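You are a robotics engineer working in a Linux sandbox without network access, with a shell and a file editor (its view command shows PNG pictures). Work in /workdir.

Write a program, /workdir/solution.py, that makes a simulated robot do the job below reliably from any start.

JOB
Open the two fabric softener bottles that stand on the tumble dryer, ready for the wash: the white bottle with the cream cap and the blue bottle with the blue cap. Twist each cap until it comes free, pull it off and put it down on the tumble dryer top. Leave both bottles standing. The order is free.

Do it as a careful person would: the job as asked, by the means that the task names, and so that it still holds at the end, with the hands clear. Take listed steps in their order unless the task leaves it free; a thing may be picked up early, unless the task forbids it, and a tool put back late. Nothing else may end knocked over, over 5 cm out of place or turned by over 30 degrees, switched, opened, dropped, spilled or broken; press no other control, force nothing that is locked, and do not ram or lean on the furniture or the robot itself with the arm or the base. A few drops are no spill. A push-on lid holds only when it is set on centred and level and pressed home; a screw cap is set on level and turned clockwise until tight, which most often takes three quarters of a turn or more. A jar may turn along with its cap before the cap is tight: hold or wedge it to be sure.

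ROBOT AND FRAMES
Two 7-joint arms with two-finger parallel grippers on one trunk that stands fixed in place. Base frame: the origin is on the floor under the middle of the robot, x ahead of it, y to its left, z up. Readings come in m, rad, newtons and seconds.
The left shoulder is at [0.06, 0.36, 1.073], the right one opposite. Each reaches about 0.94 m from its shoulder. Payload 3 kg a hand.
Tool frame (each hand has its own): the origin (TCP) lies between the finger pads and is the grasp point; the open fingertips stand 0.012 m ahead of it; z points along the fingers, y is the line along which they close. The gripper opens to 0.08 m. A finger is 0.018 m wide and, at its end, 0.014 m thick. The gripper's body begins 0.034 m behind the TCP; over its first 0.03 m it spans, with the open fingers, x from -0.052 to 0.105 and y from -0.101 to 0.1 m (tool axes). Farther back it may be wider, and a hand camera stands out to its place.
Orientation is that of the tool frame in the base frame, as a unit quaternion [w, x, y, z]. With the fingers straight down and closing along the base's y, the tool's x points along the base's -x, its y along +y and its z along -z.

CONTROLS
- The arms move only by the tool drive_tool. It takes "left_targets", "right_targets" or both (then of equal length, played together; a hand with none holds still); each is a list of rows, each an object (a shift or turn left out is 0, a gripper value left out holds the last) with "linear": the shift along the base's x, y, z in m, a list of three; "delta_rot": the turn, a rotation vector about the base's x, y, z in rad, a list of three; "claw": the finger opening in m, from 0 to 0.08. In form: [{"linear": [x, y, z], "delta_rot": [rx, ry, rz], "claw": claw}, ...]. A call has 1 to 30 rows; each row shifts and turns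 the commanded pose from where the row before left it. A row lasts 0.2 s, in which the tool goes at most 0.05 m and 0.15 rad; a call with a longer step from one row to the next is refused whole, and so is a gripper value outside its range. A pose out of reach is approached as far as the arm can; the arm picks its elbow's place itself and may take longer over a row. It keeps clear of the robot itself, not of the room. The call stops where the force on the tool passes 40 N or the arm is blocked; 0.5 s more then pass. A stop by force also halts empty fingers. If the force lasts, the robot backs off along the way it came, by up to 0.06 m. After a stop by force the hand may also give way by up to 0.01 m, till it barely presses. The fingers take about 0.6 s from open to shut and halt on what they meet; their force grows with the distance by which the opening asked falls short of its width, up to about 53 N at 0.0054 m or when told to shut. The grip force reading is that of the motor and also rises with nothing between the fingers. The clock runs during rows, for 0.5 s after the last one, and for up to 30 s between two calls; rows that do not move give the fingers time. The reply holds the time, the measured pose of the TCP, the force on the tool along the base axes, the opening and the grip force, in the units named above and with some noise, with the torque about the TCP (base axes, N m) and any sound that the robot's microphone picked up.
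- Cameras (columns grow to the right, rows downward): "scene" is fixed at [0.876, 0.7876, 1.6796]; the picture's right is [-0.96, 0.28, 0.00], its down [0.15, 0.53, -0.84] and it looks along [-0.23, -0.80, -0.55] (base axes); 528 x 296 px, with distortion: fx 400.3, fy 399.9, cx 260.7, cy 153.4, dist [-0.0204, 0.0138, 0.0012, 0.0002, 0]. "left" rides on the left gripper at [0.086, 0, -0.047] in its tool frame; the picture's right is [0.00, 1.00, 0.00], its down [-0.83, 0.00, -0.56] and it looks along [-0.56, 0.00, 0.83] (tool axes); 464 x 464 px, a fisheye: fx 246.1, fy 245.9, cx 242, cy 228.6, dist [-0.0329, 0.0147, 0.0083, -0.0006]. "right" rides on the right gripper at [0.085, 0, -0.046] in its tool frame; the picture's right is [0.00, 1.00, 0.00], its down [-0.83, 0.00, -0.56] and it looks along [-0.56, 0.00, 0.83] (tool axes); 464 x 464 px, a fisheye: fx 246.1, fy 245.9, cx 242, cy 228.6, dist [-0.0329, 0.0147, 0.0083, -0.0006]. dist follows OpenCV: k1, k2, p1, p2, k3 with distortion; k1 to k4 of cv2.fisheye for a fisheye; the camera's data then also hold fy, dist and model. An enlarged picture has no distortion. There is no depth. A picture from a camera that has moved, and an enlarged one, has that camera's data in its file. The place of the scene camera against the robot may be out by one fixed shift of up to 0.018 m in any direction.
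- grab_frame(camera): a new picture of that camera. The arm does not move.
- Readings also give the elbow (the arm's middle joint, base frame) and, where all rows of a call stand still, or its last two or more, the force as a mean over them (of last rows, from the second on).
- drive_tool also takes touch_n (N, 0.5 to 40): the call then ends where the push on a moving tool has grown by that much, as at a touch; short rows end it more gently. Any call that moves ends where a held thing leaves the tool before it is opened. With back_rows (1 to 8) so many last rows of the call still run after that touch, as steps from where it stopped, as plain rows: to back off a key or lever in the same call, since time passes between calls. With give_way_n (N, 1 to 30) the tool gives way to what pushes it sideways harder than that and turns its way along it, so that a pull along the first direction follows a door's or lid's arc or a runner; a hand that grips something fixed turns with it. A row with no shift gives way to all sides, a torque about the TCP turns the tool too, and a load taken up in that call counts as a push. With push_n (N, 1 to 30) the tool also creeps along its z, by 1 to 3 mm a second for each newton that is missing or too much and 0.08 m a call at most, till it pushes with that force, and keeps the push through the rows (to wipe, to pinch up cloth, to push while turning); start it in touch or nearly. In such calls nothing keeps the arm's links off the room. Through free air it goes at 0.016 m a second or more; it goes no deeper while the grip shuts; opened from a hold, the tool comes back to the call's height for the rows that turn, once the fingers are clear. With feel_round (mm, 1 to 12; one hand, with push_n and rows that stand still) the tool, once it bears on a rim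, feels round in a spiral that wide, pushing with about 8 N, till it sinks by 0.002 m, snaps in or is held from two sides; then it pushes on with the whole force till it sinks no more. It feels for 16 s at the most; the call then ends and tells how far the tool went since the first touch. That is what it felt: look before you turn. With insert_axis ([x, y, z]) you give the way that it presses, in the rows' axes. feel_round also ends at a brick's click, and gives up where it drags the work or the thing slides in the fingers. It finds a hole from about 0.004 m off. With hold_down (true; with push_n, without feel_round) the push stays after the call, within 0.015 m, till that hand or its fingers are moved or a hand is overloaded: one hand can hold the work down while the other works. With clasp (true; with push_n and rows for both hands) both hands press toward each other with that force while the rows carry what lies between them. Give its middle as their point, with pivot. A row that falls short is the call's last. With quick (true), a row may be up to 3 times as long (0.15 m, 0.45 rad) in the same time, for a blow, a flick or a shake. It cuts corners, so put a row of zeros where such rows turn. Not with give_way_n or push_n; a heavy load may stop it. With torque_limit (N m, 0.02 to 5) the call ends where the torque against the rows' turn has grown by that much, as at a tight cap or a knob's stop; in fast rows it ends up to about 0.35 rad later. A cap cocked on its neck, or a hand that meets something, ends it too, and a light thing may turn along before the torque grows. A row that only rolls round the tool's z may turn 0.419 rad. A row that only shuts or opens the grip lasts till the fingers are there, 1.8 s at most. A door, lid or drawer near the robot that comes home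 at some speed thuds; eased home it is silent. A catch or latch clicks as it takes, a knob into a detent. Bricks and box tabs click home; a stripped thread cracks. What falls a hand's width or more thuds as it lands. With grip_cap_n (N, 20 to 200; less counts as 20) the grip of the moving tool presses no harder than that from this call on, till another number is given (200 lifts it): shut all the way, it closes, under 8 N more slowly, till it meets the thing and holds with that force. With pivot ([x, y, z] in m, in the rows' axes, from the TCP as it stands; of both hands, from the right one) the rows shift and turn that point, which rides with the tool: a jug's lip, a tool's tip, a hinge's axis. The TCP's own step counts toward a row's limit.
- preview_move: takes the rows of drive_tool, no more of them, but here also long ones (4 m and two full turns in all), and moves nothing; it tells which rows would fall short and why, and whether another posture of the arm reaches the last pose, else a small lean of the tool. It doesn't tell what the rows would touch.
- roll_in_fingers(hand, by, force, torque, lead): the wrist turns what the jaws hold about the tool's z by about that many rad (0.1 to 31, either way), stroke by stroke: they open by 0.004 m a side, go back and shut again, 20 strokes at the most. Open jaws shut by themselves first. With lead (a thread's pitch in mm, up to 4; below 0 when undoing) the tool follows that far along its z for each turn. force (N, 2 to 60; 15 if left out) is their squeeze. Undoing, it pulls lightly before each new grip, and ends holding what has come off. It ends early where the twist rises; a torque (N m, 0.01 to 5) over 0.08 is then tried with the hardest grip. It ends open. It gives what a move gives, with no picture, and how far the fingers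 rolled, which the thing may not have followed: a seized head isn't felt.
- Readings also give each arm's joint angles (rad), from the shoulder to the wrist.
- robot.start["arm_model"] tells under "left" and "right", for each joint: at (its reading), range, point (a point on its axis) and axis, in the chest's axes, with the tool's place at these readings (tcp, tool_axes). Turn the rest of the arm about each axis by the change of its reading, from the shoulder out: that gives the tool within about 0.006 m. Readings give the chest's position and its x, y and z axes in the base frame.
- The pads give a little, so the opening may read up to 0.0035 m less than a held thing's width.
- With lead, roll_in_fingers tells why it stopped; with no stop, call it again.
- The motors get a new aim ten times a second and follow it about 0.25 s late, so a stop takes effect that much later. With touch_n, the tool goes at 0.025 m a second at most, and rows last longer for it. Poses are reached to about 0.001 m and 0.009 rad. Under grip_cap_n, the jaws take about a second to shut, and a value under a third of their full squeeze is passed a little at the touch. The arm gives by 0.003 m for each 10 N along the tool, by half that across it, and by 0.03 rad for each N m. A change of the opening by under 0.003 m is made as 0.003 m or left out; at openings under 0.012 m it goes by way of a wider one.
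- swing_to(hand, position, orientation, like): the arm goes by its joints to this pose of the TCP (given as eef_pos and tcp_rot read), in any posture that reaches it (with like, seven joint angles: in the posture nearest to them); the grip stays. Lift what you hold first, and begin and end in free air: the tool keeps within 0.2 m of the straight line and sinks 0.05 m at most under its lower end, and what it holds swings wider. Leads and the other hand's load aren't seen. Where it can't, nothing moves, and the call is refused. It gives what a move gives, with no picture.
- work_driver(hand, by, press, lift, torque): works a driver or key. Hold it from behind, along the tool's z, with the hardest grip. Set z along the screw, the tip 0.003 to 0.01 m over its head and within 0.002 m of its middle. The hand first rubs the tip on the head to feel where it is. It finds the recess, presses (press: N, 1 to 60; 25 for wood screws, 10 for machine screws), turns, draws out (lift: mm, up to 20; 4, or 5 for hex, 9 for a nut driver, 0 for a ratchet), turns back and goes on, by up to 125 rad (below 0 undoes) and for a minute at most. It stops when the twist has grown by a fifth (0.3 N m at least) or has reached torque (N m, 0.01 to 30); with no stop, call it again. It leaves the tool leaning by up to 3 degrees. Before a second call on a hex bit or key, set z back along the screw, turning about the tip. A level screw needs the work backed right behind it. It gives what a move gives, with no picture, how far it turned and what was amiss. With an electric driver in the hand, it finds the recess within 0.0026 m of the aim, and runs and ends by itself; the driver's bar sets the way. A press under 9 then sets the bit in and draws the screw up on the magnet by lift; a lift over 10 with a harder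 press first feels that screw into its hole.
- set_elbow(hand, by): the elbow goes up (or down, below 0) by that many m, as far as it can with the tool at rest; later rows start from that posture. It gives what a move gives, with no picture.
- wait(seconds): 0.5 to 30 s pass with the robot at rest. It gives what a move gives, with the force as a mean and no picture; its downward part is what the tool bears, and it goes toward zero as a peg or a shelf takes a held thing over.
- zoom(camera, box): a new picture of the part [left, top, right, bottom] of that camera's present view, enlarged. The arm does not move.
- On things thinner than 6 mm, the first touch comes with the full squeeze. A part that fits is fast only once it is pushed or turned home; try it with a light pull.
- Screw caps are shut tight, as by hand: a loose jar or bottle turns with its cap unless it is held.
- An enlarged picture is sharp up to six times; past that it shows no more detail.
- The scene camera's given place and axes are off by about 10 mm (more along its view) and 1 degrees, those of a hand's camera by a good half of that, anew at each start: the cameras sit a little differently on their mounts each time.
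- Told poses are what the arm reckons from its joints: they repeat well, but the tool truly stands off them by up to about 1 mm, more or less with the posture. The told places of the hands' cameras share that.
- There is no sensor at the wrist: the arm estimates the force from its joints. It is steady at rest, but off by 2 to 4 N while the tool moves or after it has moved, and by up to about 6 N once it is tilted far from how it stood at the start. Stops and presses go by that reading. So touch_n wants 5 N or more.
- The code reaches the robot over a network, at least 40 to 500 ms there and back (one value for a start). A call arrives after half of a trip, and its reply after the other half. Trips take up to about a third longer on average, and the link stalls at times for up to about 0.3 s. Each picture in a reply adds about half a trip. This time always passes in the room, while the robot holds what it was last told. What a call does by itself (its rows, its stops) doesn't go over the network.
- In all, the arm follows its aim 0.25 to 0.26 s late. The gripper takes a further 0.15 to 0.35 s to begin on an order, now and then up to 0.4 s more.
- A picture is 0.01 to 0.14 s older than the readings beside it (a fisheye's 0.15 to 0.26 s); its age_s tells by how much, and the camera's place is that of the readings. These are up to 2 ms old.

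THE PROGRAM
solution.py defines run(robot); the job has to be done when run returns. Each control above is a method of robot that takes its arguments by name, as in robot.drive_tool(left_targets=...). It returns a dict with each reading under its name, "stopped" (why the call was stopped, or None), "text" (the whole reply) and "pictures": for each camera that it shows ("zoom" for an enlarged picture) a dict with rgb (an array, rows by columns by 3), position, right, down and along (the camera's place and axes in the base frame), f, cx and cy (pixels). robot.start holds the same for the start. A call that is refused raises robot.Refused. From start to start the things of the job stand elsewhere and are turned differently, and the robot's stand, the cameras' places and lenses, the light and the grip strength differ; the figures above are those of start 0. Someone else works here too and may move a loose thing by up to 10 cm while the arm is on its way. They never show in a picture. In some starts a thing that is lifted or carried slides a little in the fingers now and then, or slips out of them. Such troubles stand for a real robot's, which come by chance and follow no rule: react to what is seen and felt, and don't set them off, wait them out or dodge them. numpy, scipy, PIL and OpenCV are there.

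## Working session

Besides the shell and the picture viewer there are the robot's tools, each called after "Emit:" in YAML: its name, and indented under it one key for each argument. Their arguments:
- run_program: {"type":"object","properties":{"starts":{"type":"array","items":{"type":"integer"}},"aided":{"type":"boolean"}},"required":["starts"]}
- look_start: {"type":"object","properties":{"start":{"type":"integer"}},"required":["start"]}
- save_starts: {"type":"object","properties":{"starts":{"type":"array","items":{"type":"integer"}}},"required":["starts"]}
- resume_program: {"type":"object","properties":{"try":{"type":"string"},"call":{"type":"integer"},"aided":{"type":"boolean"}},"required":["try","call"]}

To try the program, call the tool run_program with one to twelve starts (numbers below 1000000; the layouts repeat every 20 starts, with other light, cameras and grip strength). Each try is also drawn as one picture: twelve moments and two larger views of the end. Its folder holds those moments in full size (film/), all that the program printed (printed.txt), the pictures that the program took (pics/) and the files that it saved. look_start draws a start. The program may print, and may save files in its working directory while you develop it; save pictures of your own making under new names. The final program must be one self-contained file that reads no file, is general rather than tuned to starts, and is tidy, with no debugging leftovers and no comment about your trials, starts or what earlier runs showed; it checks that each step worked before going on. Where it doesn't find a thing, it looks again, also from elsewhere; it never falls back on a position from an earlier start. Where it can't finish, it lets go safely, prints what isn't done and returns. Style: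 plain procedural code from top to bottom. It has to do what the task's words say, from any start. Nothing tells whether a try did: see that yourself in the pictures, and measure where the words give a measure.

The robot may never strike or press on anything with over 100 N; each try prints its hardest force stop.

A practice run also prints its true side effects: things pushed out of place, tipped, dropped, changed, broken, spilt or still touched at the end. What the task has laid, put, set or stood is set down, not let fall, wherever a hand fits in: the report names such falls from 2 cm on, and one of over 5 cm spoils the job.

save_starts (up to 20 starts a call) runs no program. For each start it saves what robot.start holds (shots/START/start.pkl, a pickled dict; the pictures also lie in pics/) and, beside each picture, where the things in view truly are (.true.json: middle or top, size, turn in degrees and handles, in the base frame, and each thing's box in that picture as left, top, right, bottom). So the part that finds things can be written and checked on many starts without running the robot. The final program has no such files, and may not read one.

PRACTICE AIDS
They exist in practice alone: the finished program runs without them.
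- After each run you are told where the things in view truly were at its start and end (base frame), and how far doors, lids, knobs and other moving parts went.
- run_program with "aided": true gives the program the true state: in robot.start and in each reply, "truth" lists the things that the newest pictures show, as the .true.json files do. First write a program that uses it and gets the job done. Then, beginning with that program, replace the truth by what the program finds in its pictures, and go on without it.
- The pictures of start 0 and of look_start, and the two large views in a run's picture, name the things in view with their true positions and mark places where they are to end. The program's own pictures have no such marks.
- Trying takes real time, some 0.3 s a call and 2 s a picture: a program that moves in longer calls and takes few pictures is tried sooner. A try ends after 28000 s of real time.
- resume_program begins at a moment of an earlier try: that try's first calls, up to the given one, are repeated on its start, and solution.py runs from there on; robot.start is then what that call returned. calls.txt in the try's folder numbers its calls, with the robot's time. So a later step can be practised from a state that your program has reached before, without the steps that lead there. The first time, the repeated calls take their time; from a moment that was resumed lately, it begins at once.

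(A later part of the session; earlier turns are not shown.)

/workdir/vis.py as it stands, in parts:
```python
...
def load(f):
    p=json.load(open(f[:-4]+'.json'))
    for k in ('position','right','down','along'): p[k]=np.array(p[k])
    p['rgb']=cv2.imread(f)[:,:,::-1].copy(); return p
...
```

View /workdir/runs/013_start10/film.png

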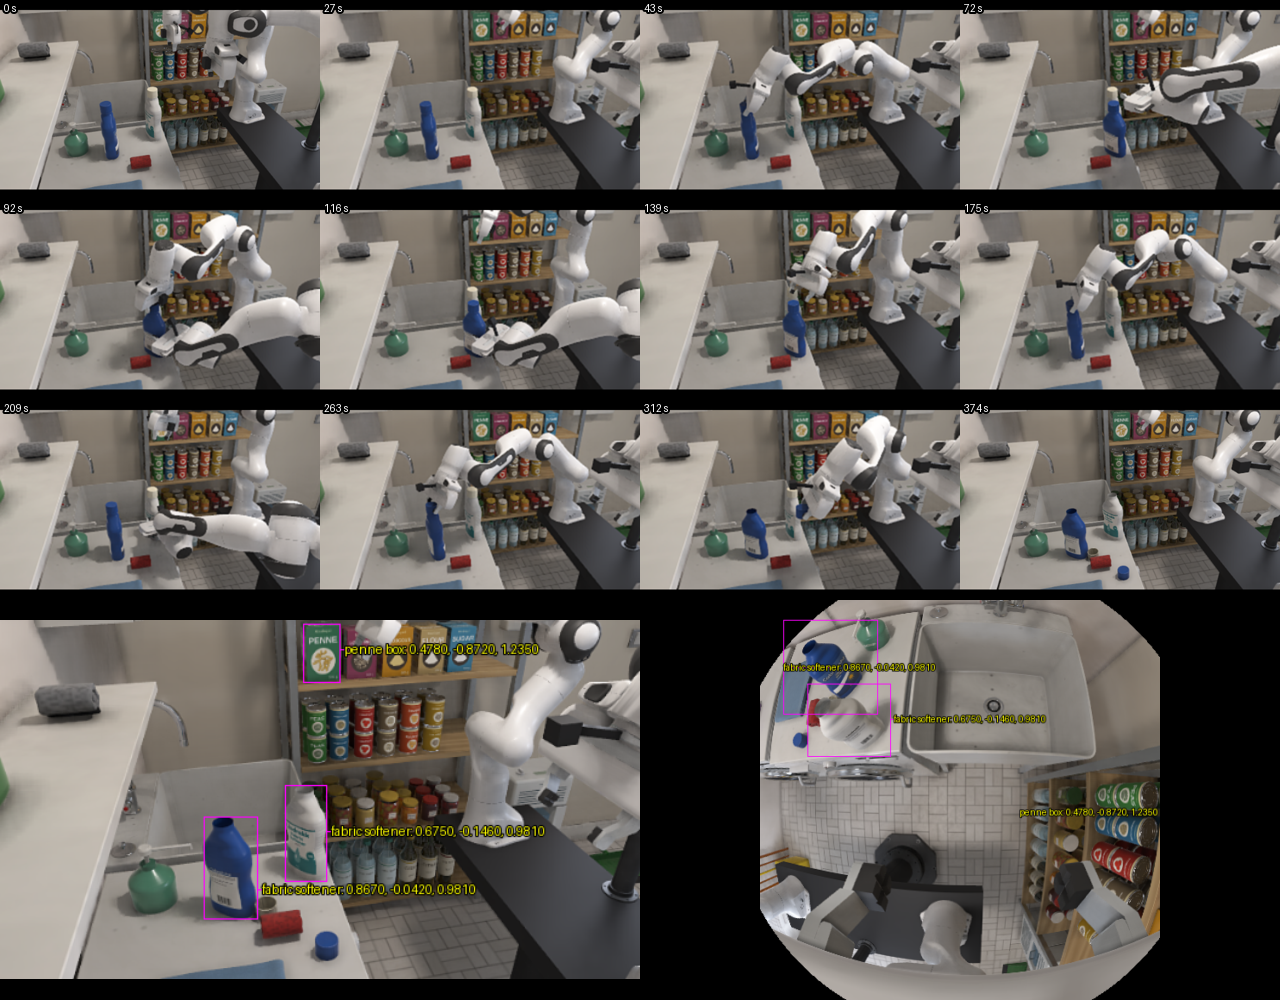

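```bash
cd /workdir && cat > data.py <<'EOF'
import pickle, glob, numpy as np, cv2
def looks(d): return pickle.load(open(d+'/looks.pkl','rb'))
def tile(ims,n):
    h=max(i.shape[0] for i in ims); w=max(i.shape[1] for i in ims)
    ims=[np.pad(i,((0,h-i.shape[0]),(0,w-i.shape[1]),(0,0))) for i in ims]
    ims+= [np.zeros_like(ims[0])]*(-len(ims)%n)
    return np.vstack([np.hstack(ims[k:k+n]) for k in range(0,len(ims),n)])
def save(im,f='t.png'): cv2.imwrite(f,np.ascontiguousarray(im[:,:,::-1]))
EOF
python3 -c "
from data import *
ims=[]
for d in ('runs/013_start1','runs/013_start12','runs/013_start10'):
    ims+=[l['pic']['rgb'] for l in looks(d)['looks'] if l['tag'] in('survey0','survey1')]
save(tile(ims,4))
"
```

```text
(no output)
```

View /workdir/t.png

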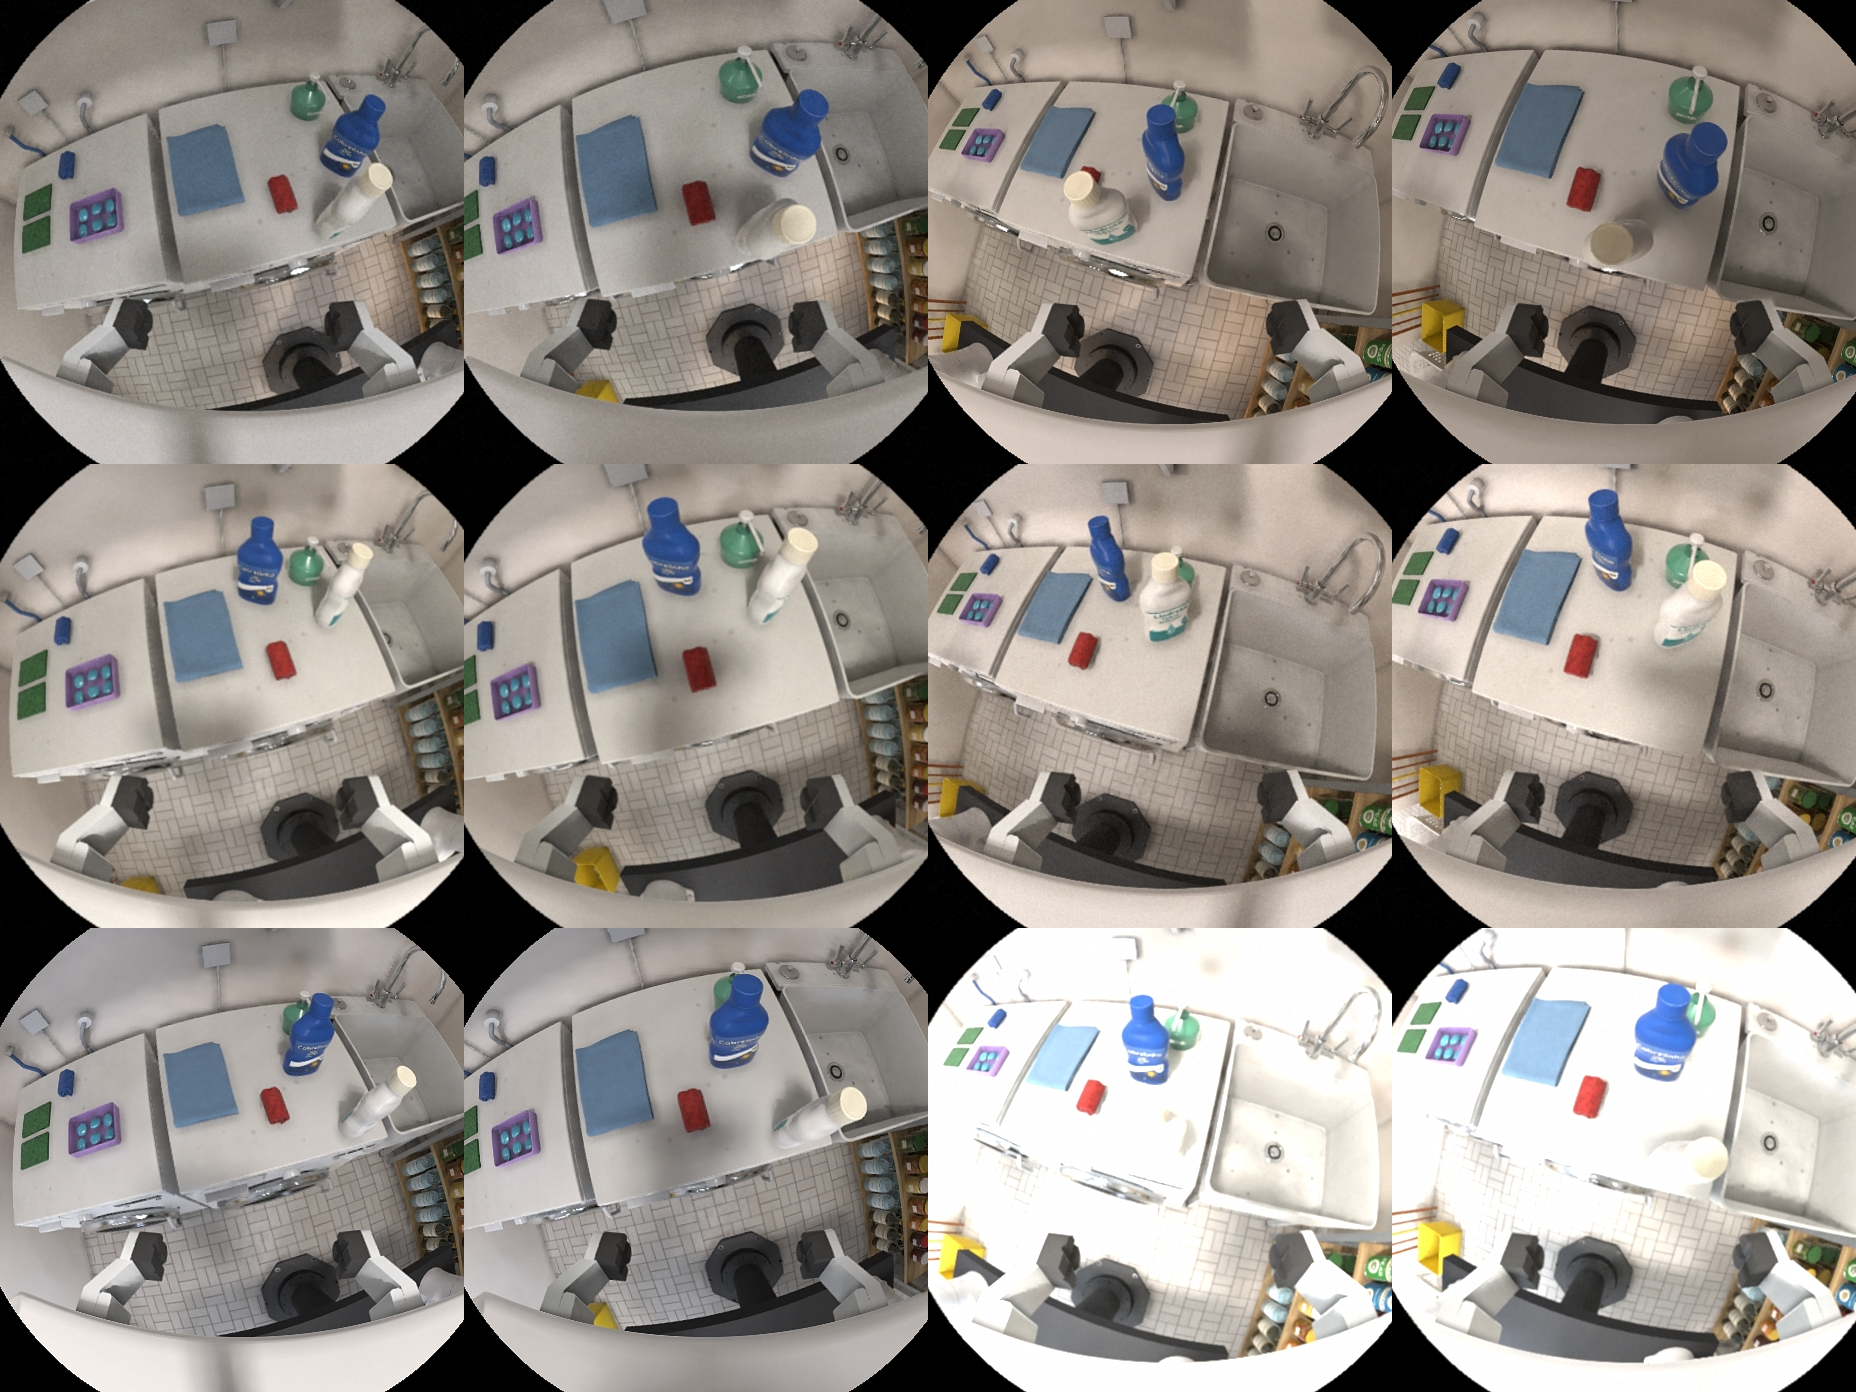

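```bash
cd /workdir && ls && cat mk.sh && wc -l src/*.py && cat src/a_geom.py
```

```text
__pycache__
body.py
data.py
devlib.py
kin.py
lay.py
m_left.png
m_right.png
m_scene.png
mk.sh
o1.txt
o2.txt
pics
runs
sh_log.py
shots
solution.py
src
src_v0
start0
summ.py
t.png
t1.py
t2.py
t3.py
t4.py
t5.py
t6.py
t7.py
vis.py
#!/bin/bash
cd /workdir; cat src/a_geom.py src/b_plan.py src/c_move.py src/d_truth.py src/e_job.py > solution.py; python3 -m py_compile solution.py
  175 src/a_geom.py
  349 src/b_plan.py
  133 src/c_move.py
   93 src/d_truth.py
  270 src/e_job.py
 1020 total
"""Open the two fabric softener bottles on the tumble dryer.

A tight cap needs both hands, and the jaws span a bottle only across its narrow side. So each bottle is
carried by its cap, just clear of the top, to a place where one hand can hold the body while the other
loosens the cap. It is then stood back where it was, and the cap is run off and set down on the dryer.
"""
import cv2
import numpy as np
from scipy import ndimage
from scipy.optimize import least_squares
from scipy.sparse import csr_matrix
from scipy.sparse.csgraph import dijkstra
from scipy.spatial import cKDTree
from scipy.spatial.transform import Rotation

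HANDS = ("left", "right")
OTHER = {"left": "right", "right": "left"}
INWARD = {"left": -1.0, "right": 1.0}
UP = np.array([0.0, 0.0, 1.0])
DEG = np.pi / 180

# The bottle: height, half width, half thickness and squareness of its sections (m, from its foot).
PROFILE = np.array([
    [0.000, 0.0500, 0.0280, 2.8], [0.004, 0.0540, 0.0315, 2.8], [0.012, 0.0560, 0.0330, 2.8],
    [0.058, 0.0560, 0.0330, 2.8], [0.080, 0.0520, 0.0315, 2.8], [0.100, 0.0497, 0.0300, 2.8],
    [0.120, 0.0520, 0.0315, 2.8], [0.145, 0.0558, 0.0330, 2.8], [0.168, 0.0555, 0.0330, 2.8],
    [0.180, 0.0515, 0.0320, 2.7], [0.200, 0.0380, 0.0280, 2.4], [0.216, 0.0265, 0.0235, 2.1],
    [0.223, 0.0222, 0.0220, 2.0], [0.235, 0.0220, 0.0220, 2.0]])
CAP_RADIUS, CAP_FOOT, CAP_TOP = 0.0247, 0.230, 0.266
GRIP_HEIGHT = 0.250
HOLD_HEIGHT = 0.122
HOLD_OFFSET = 0.028
TRAVEL_HEIGHT = 0.350
CAP_CARRY_HEIGHT = 0.315
CAP_APPROACH, HOLD_APPROACH = (0.055, 0.140), (0.065, 0.065)
CARRY_LIFT, TEST_LIFT = 0.010, 0.008
OPEN = 0.08
LOOSE_TURN = 105 * DEG
EASY_TORQUE, FELT_WEIGHT = 0.5, 5.5
HOME_SHIFT, HOME_TURN, END_SHIFT = 0.038, 18 * DEG, 0.028

# The dryer's top, its controls in front, and the wall shelf over its rear part (m, from its front edge).
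TOP_DEPTH, TOP_WIDTH, PANEL_DEPTH = 0.55, 0.58, 0.04
SHELF_SETBACK, SHELF_HEIGHT = 0.335, 0.465

PITCHES = (28, 34, 40, 47, 55, 65, 77, 90)
STROKES, LOOSENING_STROKES = (120, 90, 70, 50, 35, 22), (90, 55, 30)
HOLD_POSTURES = np.array([[-0.9, 0.8, 1.0, 1.8, 2.5, 0.7, -0.5], [0.0, 0.5, 0.0, 1.8, 2.3, 0.9, 0.3],
                          [0.0, 0.5, 0.0, 1.8, -2.5, 0.9, -0.3]])
REST_POSTURE = np.array([0.0, -0.45, 0.0, 1.9, 0.0, 1.0, -3.0])
REST_POSE = (0.46, 0.44, 1.33, 0, 57)
SURVEY_POSES = ((0.50, 0.22, 1.33, 15, 40), (0.60, 0.08, 1.30, 15, 52))
SWING_WEIGHTS = np.array([1.0, 1.0, 1.0, 1.0, 0.7, 0.7, 0.45])
ARM_GAP = 0.015
CELL = 0.005
FAIR_COST = 1.6

# Balls that cover the hand and its camera: x, y, z in the tool frame, and radius.
HAND_BALLS = np.array(
    [[0, s * 0.048, 0.0, 0.013] for s in (-1, 1)] + [[0, s * 0.058, -0.022, 0.014] for s in (-1, 1)]
    + [[0, y, -0.056, 0.025] for y in np.linspace(-0.08, 0.08, 7)]
    + [[0, y, -0.092, 0.033] for y in np.linspace(-0.072, 0.072, 5)]
    + [[0.095, 0, -0.060, 0.027], [0.06, 0, -0.086, 0.018], [-0.036, 0, -0.078, 0.025]]
    + [[0, s * 0.055, -0.128, 0.033] for s in (-1, 1)]
    + [[0, 0, -0.140, 0.050], [0, 0, -0.185, 0.052], [0, 0, -0.240, 0.052]])
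ARM_RADII = np.array([0.056, 0.056, 0.054, 0.054, 0.035, 0.035, 0.045, 0.058, 0.060, 0.062, 0.075])
BALL_RADII = np.r_[HAND_BALLS[:, 3], ARM_RADII]


class Trouble(Exception):
    """A step did not work out."""


# ---------------------------------------------------------------- geometry

def wrap(angle, period=2 * np.pi):
    return (angle + period / 2) % period - period / 2


def spin(angle):
    """Rotation matrices about the vertical."""
    return Rotation.from_rotvec(np.multiply.outer(angle, UP)).as_matrix()


def tool_axes(heading, pitch):
    """Tool orientations that point along a heading, pitched down, jaws level and camera on top."""
    heading, pitch = np.broadcast_arrays(heading, pitch)
    z = np.stack([np.cos(heading) * np.cos(pitch), np.sin(heading) * np.cos(pitch), -np.sin(pitch)], -1)
    y = np.stack([np.sin(heading), -np.cos(heading), np.zeros(heading.shape)], -1)
    return np.stack([np.cross(y, z), y, z], -1)


def bottle_surface(capped=True, step=0.006, around=40):
    """Rings of points on a bottle that stands at the origin with its long axis along x."""
    heights = np.arange(0, PROFILE[-1, 0] + 1e-6, step)
    a, b, n = (np.interp(heights, PROFILE[:, 0], PROFILE[:, k]) for k in (1, 2, 3))
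    if capped:
        cap = np.linspace(CAP_FOOT, CAP_TOP, 7)
        body = heights < CAP_FOOT
        heights = np.r_[heights[body], cap, CAP_TOP]
        a, b = (np.r_[v[body], np.full(7, CAP_RADIUS), CAP_RADIUS / 2] for v in (a, b))
        n = np.r_[n[body], np.full(8, 2.0)]
    t = np.arange(around) * 2 * np.pi / around
    r = (np.abs(np.cos(t)) ** n[:, None] + np.abs(np.sin(t)) ** n[:, None]) ** (-1 / n[:, None])
    return np.stack([a[:, None] * r * np.cos(t), b[:, None] * r * np.sin(t), heights[:, None] + 0 * t], -1)


def placed(points, pose, height):
    """Points of a thing that stands at pose (x, y, yaw) on a top of that height."""
    return points @ spin(pose[2]).T + [pose[0], pose[1], height]


# ---------------------------------------------------------------- arms

def read_arms(start):
    chest, axes = np.array(start["chest position"]), np.array(start["chest axes"]).T
    arms = {}
    for hand in HANDS:
        model = start["arm_model"][hand]
        axis = np.array(model["axis"]) @ axes.T
        arms[hand] = {
            "at": np.array(model["at"]), "range": np.array(model["range"]),
            "point": np.array(model["point"]) @ axes.T + chest,
            "axis": axis / np.linalg.norm(axis, axis=1, keepdims=True),
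            "tcp": axes @ model["tcp"] + chest,
            "tool": Rotation.from_matrix(axes @ np.array(model["tool_axes"]).T).as_matrix(),
            "inward": INWARD[hand]}
    return arms


def forward(arm, q):
    """Tool positions and orientations, joint points and joint axes for rows of joint angles."""
    turn, shift = np.tile(np.eye(3), (len(q), 1, 1)), np.zeros((len(q), 3))
    points, axes = [], []
    for point, axis, angle in zip(arm["point"], arm["axis"], (q - arm["at"]).T):
        points.append(turn @ point + shift)
        axes.append(turn @ axis)
        k = np.cross(np.eye(3), axis)
        turn = turn @ (np.eye(3) + np.sin(angle)[:, None, None] * k + (1 - np.cos(angle))[:, None, None] * (k @ k))
        shift = points[-1] - turn @ point
    return turn @ arm["tcp"] + shift, turn @ arm["tool"], np.stack(points, 1), np.stack(axes, 1)


def inverse(arm, position, axes, q, rounds):
    """Joint angles near q for rows of tool poses, and whether each is reached with room to spare."""
    low, high = arm["range"][:, 0] + 0.06, arm["range"][:, 1] - 0.06
    low[3] = 0.64
    for k in range(rounds + 1):
        p, r, points, joint_axes = forward(arm, q)
        error = np.c_[position - p, 0.25 * Rotation.from_matrix(axes @ r.transpose(0, 2, 1)).as_rotvec()]
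        beyond = np.clip(q, low, high) - q
        reached = (np.linalg.norm(error, axis=1) < 0.001) & (np.abs(beyond).max(1) < 0.03)
        if k == rounds or reached.all():
            return q, reached
        jac = np.concatenate([np.cross(joint_axes, p[:, None] - points), 0.25 * joint_axes], 2)
        damping = 2e-4 + 0.05 * (beyond != 0) + 0.1 * (error ** 2).sum(1, keepdims=True)
        step = np.linalg.solve(jac @ jac.transpose(0, 2, 1) + damping[:, :, None] * np.eye(7),
                               jac @ error[:, :, None] + (damping * beyond)[:, :, None])[:, :, 0]
        q = q + step / np.maximum(1, np.abs(step).max(1, keepdims=True) / 0.4)


def hand_balls(position, axes):
    return position[..., None, :] + HAND_BALLS[:, :3] @ np.swapaxes(axes, -1, -2)


def arm_balls(arm, q):
    """Centres of the balls that cover hand, wrist and forearm."""
    position, axes, points, joint_axes = forward(arm, q)
    wrist, elbow = points[:, 4], points[:, 3]
    back, side = -arm["inward"] * joint_axes[:, 4], arm["inward"] * joint_axes[:, 5]
    centres = [wrist, (wrist + position - 0.21 * axes[:, :, 2]) / 2, wrist + 0.04 * side, wrist + 0.078 * side,
               wrist + 0.085 * side + 0.07 * back, wrist + 0.08 * side + 0.12 * back,
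               wrist + 0.05 * side + 0.17 * back, wrist + 0.22 * back, wrist + 0.28 * back,
               wrist + 0.34 * back, elbow]
    return np.concatenate([hand_balls(position, axes), np.stack(centres, 1)], 1)
```

```bash
cd /workdir && cat src/b_plan.py
```

```text
# ---------------------------------------------------------------- planning

def things(world, without=None):
    """Search tree of all that stands on the top, but for one bottle."""
    parts = [world["clutter"], [[0.0, 0.0, -1.0]]]
    for bottle in world["bottles"]:
        if bottle is not without:
            parts.append(placed(bottle_surface(bottle["capped"]).reshape(-1, 3), bottle["pose"], world["height"]))
        if bottle["cap_at"] is not None:
            parts.append(bottle_surface()[-8:].reshape(-1, 3) + [*bottle["cap_at"], world["height"] - CAP_FOOT])
    return cKDTree(np.vstack(parts))


def room_for(world, tree, centres, radii, other_arm=None):
    """The least gap that each set of balls leaves to the things, the furniture and the other arm."""
    x, z = centres[..., 0] - world["front"], centres[..., 2] - world["height"]
    gap = np.minimum(tree.query(centres, distance_upper_bound=0.12)[0], 0.12)
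    gap = np.minimum(gap, np.hypot(np.maximum(-PANEL_DEPTH - x, 0), np.maximum(z, 0)))
    gap = np.minimum(gap, np.hypot(np.maximum(SHELF_SETBACK - x, 0), np.maximum(SHELF_HEIGHT - z, 0)))
    if other_arm is not None:
        apart = np.linalg.norm(centres[..., None, :] - other_arm, axis=-1) - BALL_RADII
        gap = np.minimum(gap, apart.min(-1) - ARM_GAP)
    return (gap - radii).min(-1)


def edge_room(world, places):
    """How far places lie inside the rim of the top."""
    x, y = places[..., 0] - world["front"], places[..., 1] - world["right"]
    return np.minimum.reduce([x, y, TOP_DEPTH - x, TOP_WIDTH - y])


def follow(world, tree, hand, positions, axes, seeds, margin, other_arm=None, balls=slice(None)):
    """Track candidate tool paths; gives the indices of those that work, their gaps and joint angles."""
    arm = world["arms"][hand]
    to_flange = positions - 0.21 * axes[..., 2] - arm["point"][0]
    along = (to_flange * axes[..., 2]).sum(-1)
    across = np.sqrt(np.maximum((to_flange ** 2).sum(-1) - along ** 2, 0))
    keep = np.flatnonzero((np.hypot(along, across - 0.088) < 0.718).all(1))
    gaps = room_for(world, tree, hand_balls(positions[keep], axes[keep])[..., balls, :], HAND_BALLS[balls, 3])
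    keep = keep[gaps.min(1) > margin]
    q, gap, track = seeds[keep], np.full(len(keep), 1.0), np.zeros((len(positions), positions.shape[1], 7))
    for k in range(positions.shape[1]):
        if not len(keep):
            break
        q, reached = inverse(arm, positions[keep, k], axes[keep, k], q, 14 if k else 30)
        gap = np.minimum(gap, room_for(world, tree, arm_balls(arm, q)[:, balls], BALL_RADII[balls], other_arm))
        good = reached & (gap > margin)
        if k:
            good &= np.abs(q - track[keep, k - 1]).max(1) < 1.1
        keep, q, gap = keep[good], q[good], gap[good]
        track[keep, k] = q
    return keep, gap, track[keep]


def bearing(world, hand, place):
    offset = np.asarray(place)[..., :2] - world["arms"][hand]["point"][0, :2]
    return np.arctan2(offset[..., 1], offset[..., 0])


def way_in(world, position, axes, back, farthest):
    """The two poses before a grip: overhead, and backed off along the fingers."""
    along, level = axes[..., 2], world["height"] + TRAVEL_HEIGHT
    rise = (level - position[..., 2:]) / np.maximum(-along[..., 2:], 0.01)
    over = position - np.clip(rise, back, farthest) * along
    over[..., 2] = np.maximum(over[..., 2], level)
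    return over, position - back * along


def risk(world, hand, track, gap):
    """A cost for narrow gaps and for postures near a joint's end or near full stretch."""
    limits = world["arms"][hand]["range"]
    spare = np.minimum(track - limits[:, 0], limits[:, 1] - track).min((1, 2))
    stretch = np.maximum(0.95 - track[:, :, 3].min(1), 0)
    return 25 * np.maximum(0.03 - gap, 0) + 1.5 * np.maximum(0.3 - spare, 0) + stretch


def in_steps(route, shift, turn):
    """The poses of a route, no farther apart than that."""
    stops = [route[0]]
    for a, b in zip(route, route[1:]):
        stops += list(np.linspace(a, b, int(max(np.hypot(*(b - a)[:2]) / shift, abs(b[2] - a[2]) / turn)) + 2)[1:])
    return np.array(stops)


def cap_grips(world, bottle, route, margin, hands=HANDS, other_arm=None):
    """Grips on the cap that can take it along a route of bottle poses, the best first."""
    tree, stops, grips = things(world, bottle), in_steps(route, 0.05, 25 * DEG), []
    turns = stops[:, 2] - stops[0, 2]
    pitch, slew = (v.ravel() * DEG for v in np.meshgrid(PITCHES, np.arange(-200, 31, 10)))
    pitch, slew = (v[np.cos(slew) * np.cos(pitch) > -0.05] for v in (pitch, slew))
    for hand in hands:
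        aim = bearing(world, hand, stops[0])
        heading = aim + INWARD[hand] * slew
        axes = tool_axes(heading[:, None] + turns, pitch[:, None])
        middle = np.c_[stops[:, :2], np.full(len(stops), world["height"] + GRIP_HEIGHT)] + 0 * axes[..., 0]
        (over, near), (last, off) = (way_in(world, middle[:, k], axes[:, k], *CAP_APPROACH) for k in (0, -1))
        positions = np.concatenate([np.stack([over, near], 1), middle, np.stack([off, last], 1)], 1)
        axes = axes[:, np.r_[0, 0, 0:len(stops), -1, -1]]
        seeds = np.tile([INWARD[hand] * aim, 0.6, 0.0, 1.3, 0.0, 0.0, 0.0], (len(pitch), 1))
        seeds[:, 5], seeds[:, 6] = np.maximum(pitch - 0.2, 0.45), np.maximum(-np.pi - slew, -3.5)
        keep, gap, track = follow(world, tree, hand, positions, axes, seeds, margin, other_arm)
        cost = risk(world, hand, track, gap) + 0.3 * np.abs(75 * DEG - pitch[keep]) + 0.02 * np.abs(slew[keep])
        grips += [{"hand": hand, "heading": heading[i], "pitch": pitch[i], "turn": turns[-1], "track": t, "cost": c}
                  for i, t, c in zip(keep, track, cost)]
    return sorted(grips, key=lambda grip: grip["cost"])


def stroke_grips(world, bottle, pose, margin, strokes, hands=HANDS, other_arm=None):
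    """Grips for unscrewing at that pose, the best first; long strokes count for a little."""
    grips = []
    for stroke in np.multiply(strokes, DEG):
        if grips and grips[0]["cost"] < 0.2 / stroke:
            break
        found = cap_grips(world, bottle, [pose, pose + [0, 0, stroke]], margin, hands, other_arm)
        grips = sorted(grips + [dict(g, cost=g["cost"] + 0.2 / stroke) for g in found], key=lambda g: g["cost"])
    return grips


def floor_plan(world, bottle):
    """Over the top, the signed distance to the other things as seen from above."""
    points = things(world, bottle).data
    taken = np.zeros((int(TOP_DEPTH / CELL) + 1, int(TOP_WIDTH / CELL) + 1), bool)
    cells = np.rint((points[edge_room(world, points) > 0, :2] - [world["front"], world["right"]]) / CELL).astype(int)
    taken[tuple(np.minimum(cells, np.array(taken.shape) - 1).T)] = True
    taken[-1] = True
    taken = ndimage.binary_fill_holes(taken | ndimage.binary_closing(taken, np.ones((3, 3))))
    return CELL * (ndimage.distance_transform_edt(~taken) - ndimage.distance_transform_edt(taken))


def bottle_room(world, floor, poses):
    """The gap round a bottle at each of these poses, or how safely it stands off the rim."""
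    outline = np.vstack([bottle_surface(around=24)[2], np.zeros(3)])
    points = (outline @ np.swapaxes(spin(poses[:, 2]), 1, 2))[..., :2] + poses[:, None, :2]
    cells = np.moveaxis(points - [world["front"], world["right"]], -1, 0) / CELL
    gap = ndimage.map_coordinates(floor, cells, order=1, mode="nearest").min(1)
    return np.minimum(gap, edge_room(world, poses) - 0.025)


def explore(world, bottle, start):
    """The cheapest ways for a bottle from start to a lattice of poses all over the front of the top."""
    floor = floor_plan(world, bottle)
    lows = [world["front"] - start[0], world["right"] - start[1], -140 * DEG]
    spans, steps = [0.42, TOP_WIDTH, 281 * DEG], [0.02, 0.02, 10 * DEG]
    marks = [s * np.arange(min(np.ceil(a / s), 0), max((a + b) / s, 1)) for a, b, s in zip(lows, spans, steps)]
    lattice = start + np.stack(np.meshgrid(*marks, indexing="ij"), -1)
    poses, index = lattice.reshape(-1, 3), np.arange(lattice.size // 3).reshape(lattice.shape[:3])
    gaps = bottle_room(world, floor, poses)
    toll = 1 + (np.maximum(0.025 - gaps, 0) / 0.008) ** 3
    links = [(index[1:], index[:-1], 0.02), (index[:, 1:], index[:, :-1], 0.02),
             (index[1:, 1:], index[:-1, :-1], 0.028), (index[1:, :-1], index[:-1, 1:], 0.028),
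             (index[..., 1:], index[..., :-1], 0.008 + 0.02 * (lattice[..., 1:, 0] - world["front"]))]
    here, there, cost = (np.concatenate([v.ravel() for v in column]) for column in
                         zip(*[(a, b, length * (toll[a] + toll[b]) / 2) for a, b, length in links]))
    origin = np.argmin(np.abs(poses - start).sum(1))
    costs, before = dijkstra(csr_matrix((cost, (here, there)), shape=(len(poses),) * 2), directed=False,
                             indices=origin, return_predecessors=True)
    return {"floor": floor, "poses": poses, "gaps": gaps, "costs": costs, "before": before, "origin": origin}


def route_to(world, ways, goal):
    """A route of few straight legs to the goal; None if it would get more cramped than at its ends."""
    miss = np.linalg.norm((ways["poses"] - goal) * [1, 1, 0.08], axis=1)
    node, nodes = np.argmin(np.where(miss < 0.02, ways["costs"] + 30 * miss, np.inf)), [goal]
    while node >= 0:
        nodes.append(ways["poses"][node])
        node = ways["before"][node]
    nodes = np.array(nodes[::-1])
    gaps = np.minimum(bottle_room(world, ways["floor"], nodes), 0.022)
    route, k = [nodes[0]], 0
    while k < len(nodes) - 1:
        for j in range(len(nodes) - 1, k, -1):
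            gap = bottle_room(world, ways["floor"], in_steps(nodes[[k, j]], 0.01, 10 * DEG)).min()
            if gap > gaps[k:j + 1].min() - 0.002:
                break
        if gap < min(0.006, gaps[0] - 0.003, gaps[-1] - 0.003):
            return None
        route.append(nodes[j])
        k = j
    return np.array(route)


def plan_carry(world, bottle, route, margin, splits=2):
    """Legs (route, grip) that take a bottle along a route, with new grips on the way if one will not do."""
    grips = cap_grips(world, bottle, route, margin)
    if grips:
        return [(route, grips[0])]
    if not splits or not all(cap_grips(world, bottle, route[[k]], margin) for k in (0, -1)):
        return None
    stops = in_steps(route, 0.03, 10 * DEG)
    effort = np.r_[0, np.cumsum(np.linalg.norm(np.diff(stops, axis=0), axis=1))]
    half = np.argmin(np.abs(effort - effort[-1] / 2))
    first = plan_carry(world, bottle, stops[:half + 1], margin, splits - 1)
    second = first and plan_carry(world, bottle, stops[half:], margin, splits - 1)
    return second and first + second


def hold_paths(world, poses):
    """Tool paths to the waist of bottles at these poses, along their yaw."""
    axes = tool_axes(poses[:, 2], 0.0)
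    grip = poses * [1, 1, 0] + (world["height"] + HOLD_HEIGHT) * UP - HOLD_OFFSET * axes[:, :, 2]
    over, near = way_in(world, grip, axes, *HOLD_APPROACH)
    positions = np.stack([over, (2 * over + near) / 3, (over + 2 * near) / 3, near, grip], 1)
    return positions, np.repeat(axes[:, None], 5, 1)


def body_holds(world, bottle, poses, margin):
    """Holds on the body: the best one of each hand for each pose that has one."""
    tree, holds = things(world, bottle), {}
    for hand in HANDS:
        aim = bearing(world, hand, poses)
        slew = wrap(poses[:, 2] - aim - INWARD[hand] * 15 * DEG, np.pi)
        usable = np.flatnonzero(np.abs(slew) < 50 * DEG)
        heading = (aim + INWARD[hand] * 15 * DEG + slew)[usable]
        positions, axes = hold_paths(world, np.c_[poses[usable, :2], heading])
        for posture in HOLD_POSTURES:
            seeds = np.tile(posture, (len(usable), 1))
            seeds[:, 0] += INWARD[hand] * aim[usable]
            keep, gap, track = follow(world, tree, hand, positions, axes, seeds, margin)
            for i, t, c in zip(keep, track, risk(world, hand, track, gap)):
                if (hand, i) not in holds or c < holds[hand, i]["cost"]:
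                    holds[hand, i] = {"hand": hand, "pose": poses[usable[i]], "heading": heading[i],
                                      "track": t, "cost": c}
    return list(holds.values())


def twist_grips(world, bottle, pose, holder, q, margin):
    """Grips on the cap for the free hand, while the holder stands in posture q."""
    balls = arm_balls(world["arms"][holder], q[None])[0]
    return stroke_grips(world, bottle, pose, margin, LOOSENING_STROKES, [OTHER[holder]], balls)


def plan_station(world, bottle, margin):
    """Where to loosen the cap: a bottle pose with a hold on the body and a stroke for the other hand."""
    ways = explore(world, bottle, bottle["pose"])
    x, away = ways["poses"][:, 0] - world["front"], np.hypot(*(ways["poses"] - bottle["pose"])[:, :2].T)
    costs = 1.5 * ways["costs"] + 0.25 + 15 * np.maximum(0.025 - ways["gaps"], 0)
    costs[ways["origin"]] = 0
    sparse = (np.rint((ways["poses"] - bottle["pose"])[:, :2] / 0.02).sum(1) % 2 == 0) | (away < 0.03)
    nodes = np.flatnonzero((costs == 0) | (sparse & (ways["gaps"] > margin) & (x < 0.3) & (costs < 1.2)))
    lookup, options = cKDTree(ways["poses"][nodes]), []
    for hold in body_holds(world, bottle, ways["poses"][nodes], margin):
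        cost = hold["cost"] + costs[nodes[lookup.query(hold["pose"])[1]]]
        twister = OTHER[hold["hand"]]
        stretch = np.hypot(*(hold["pose"][:2] - world["arms"][twister]["point"][0, :2]))
        crowding = INWARD[twister] * (bearing(world, twister, hold["pose"]) - hold["heading"])
        options.append((cost + 4.0 * max(stretch - 0.72, 0) + 0.5 * max(0.35 - crowding, 0), cost, hold))
    best = None
    for guess, cost, hold in sorted(options, key=lambda option: option[0])[:40]:
        if best and guess + 0.2 > best["cost"]:
            break
        twists = twist_grips(world, bottle, hold["pose"], hold["hand"], hold["track"][-1], margin)
        if not twists or (best and cost + twists[0]["cost"] > best["cost"]):
            continue
        route = route_to(world, ways, hold["pose"])
        if route is not None and (np.allclose(route[0], route[-1]) or plan_carry(world, bottle, route, margin)):
            best = {"hold": hold, "twist": twists[0], "cost": cost + twists[0]["cost"]}
    return best


def plan_parking(world, bottle, other, margin):
    """A place for the other bottle that leaves this one a good station, and that station."""
    ways, was, best = explore(world, other, other["pose"]), other["pose"], None
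    poses = ways["poses"]
    nodes = np.flatnonzero((ways["gaps"] > 0.02) & (np.abs(poses[:, 2] - was[2]) < 35 * DEG) & (ways["costs"] < 0.7)
                           & (poses[:, 0] < max(world["front"] + 0.28, was[0])))
    lane = np.linspace(bottle["pose"][:2], [world["front"], 0.0], 20)
    merit = np.minimum(cKDTree(lane).query(poses[nodes, :2])[0], 0.22) - 0.12 * ways["costs"][nodes]
    for _ in range(5):
        if not len(nodes) or (best and best["cost"] < FAIR_COST):
            break
        pose = poses[nodes[np.argmax(merit)]]
        apart = np.hypot(*(poses[nodes, :2] - pose[:2]).T) > 0.09
        nodes, merit = nodes[apart], merit[apart]
        route = route_to(world, ways, pose)
        if route is None or not plan_carry(world, other, route, margin):
            continue
        other["pose"] = pose
        station = plan_station(world, bottle, margin)
        other["pose"] = was
        if station and (best is None or station["cost"] < best["cost"]):
            best = dict(station, parking=pose)
    return best


def plan_cap_place(world, hand, pitch, q, margin):
    """Where and how a hand in posture q, with a cap taken at that pitch, can set it down."""
    tree = things(world)
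    x, y = np.meshgrid(np.arange(0.05, 0.34, 0.025), np.arange(0.05, TOP_WIDTH - 0.049, 0.025))
    places = np.c_[x.ravel() + world["front"], y.ravel() + world["right"], np.full(x.size, world["height"] + 0.015)]
    places = places[tree.query(places)[0] > CAP_RADIUS + 0.025, :2]
    index, slew, tilt = (v.ravel() for v in np.meshgrid(
        np.arange(len(places)), np.array([-90, -60, -40, -20, 0, 15]) * DEG, np.array([0, 10, 20]) * DEG))
    index, slew, tilt = (v[(pitch + tilt < 65 * DEG) | (tilt == 0)] for v in (index, slew, tilt))
    heading = bearing(world, hand, places[index]) + INWARD[hand] * slew
    axes = tool_axes(heading, pitch + tilt)
    down = np.c_[places[index], np.full(len(index), world["height"] + GRIP_HEIGHT - CAP_FOOT + 0.004)]
    over = down * [1, 1, 0] + (world["height"] + CAP_CARRY_HEIGHT) * UP
    start, start_axes = (v[0] for v in forward(world["arms"][hand], q[None])[:2])
    start[2] = over[0, 2] if len(over) else 0
    first = np.arctan2(start_axes[0, 1], -start_axes[1, 1])
    wound = INWARD[hand] * (-np.pi - q[6] - slew)
    swing = wrap(heading - first + wound) - wound
    share = np.array([0.0, 0.25, 0.5, 0.75])
    positions = np.concatenate([start + share[:, None] * (over - start)[:, None],
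                                np.linspace(over, down, 6, axis=1)], 1)
    axes = np.concatenate([tool_axes(first + share * swing[:, None], pitch + share * tilt[:, None]),
                           np.repeat(axes[:, None], 6, 1)], 1)
    keep, gap, track = follow(world, tree, hand, positions, axes, np.tile(q, (len(index), 1)), margin,
                              balls=slice(2, None))
    if not len(keep):
        return None
    cost = (risk(world, hand, track, gap) + 3.0 * tilt[keep] + 0.05 * np.abs(swing[keep])
            + 0.5 * np.linalg.norm((down[keep] - start)[:, :2], axis=1)
            + 6.0 * np.maximum(0.09 - edge_room(world, down[keep]), 0))
    best = np.argmin(cost)
    return {"place": down[keep[best], :2], "swing": swing[keep[best]], "tilt": tilt[keep[best]],
            "track": track[best], "cost": cost[best]}


def plan_finish(world, bottle, pose, margin):
    """A grip that can run the cap off at that pose and then set it down."""
    was, tried, best = bottle["pose"], set(), None
    for grip in stroke_grips(world, bottle, pose, margin, STROKES):
        if (grip["hand"], grip["pitch"]) in tried or len(tried) > 3 or (best and grip["cost"] + 0.3 > best["cost"]):
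            continue
        tried.add((grip["hand"], grip["pitch"]))
        bottle.update(pose=pose, capped=False)
        place = plan_cap_place(world, grip["hand"], grip["pitch"], grip["track"][-1], margin)
        bottle.update(pose=was, capped=True)
        if place and (best is None or grip["cost"] + place["cost"] < best["cost"]):
            best = dict(grip, cost=grip["cost"] + place["cost"], pose=pose, place=place)
    return best


def plan_end_pose(world, bottle, margin):
    """Where the bottle is to end: at home, or a little nearer to a hand if that gives room for the strokes."""
    floor, best = floor_plan(world, bottle), None
    headings = [bearing(world, hand, bottle["home"]) + np.pi for hand in HANDS] + [2.0, -2.0]
    poses = bottle["home"] + np.array([[0, 0, 0]] + [[np.cos(h), np.sin(h), 0] for h in headings]) * END_SHIFT
    gaps = bottle_room(world, floor, poses)
    for k, pose in enumerate(poses):
        finish = (k == 0 or gaps[k] > min(margin, gaps[0])) and plan_finish(world, bottle, pose, margin)
        if finish and (best is None or finish["cost"] + 0.15 < best["cost"]):
            best = finish
        if best and best["cost"] < 0.7:
            break
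    return best
```

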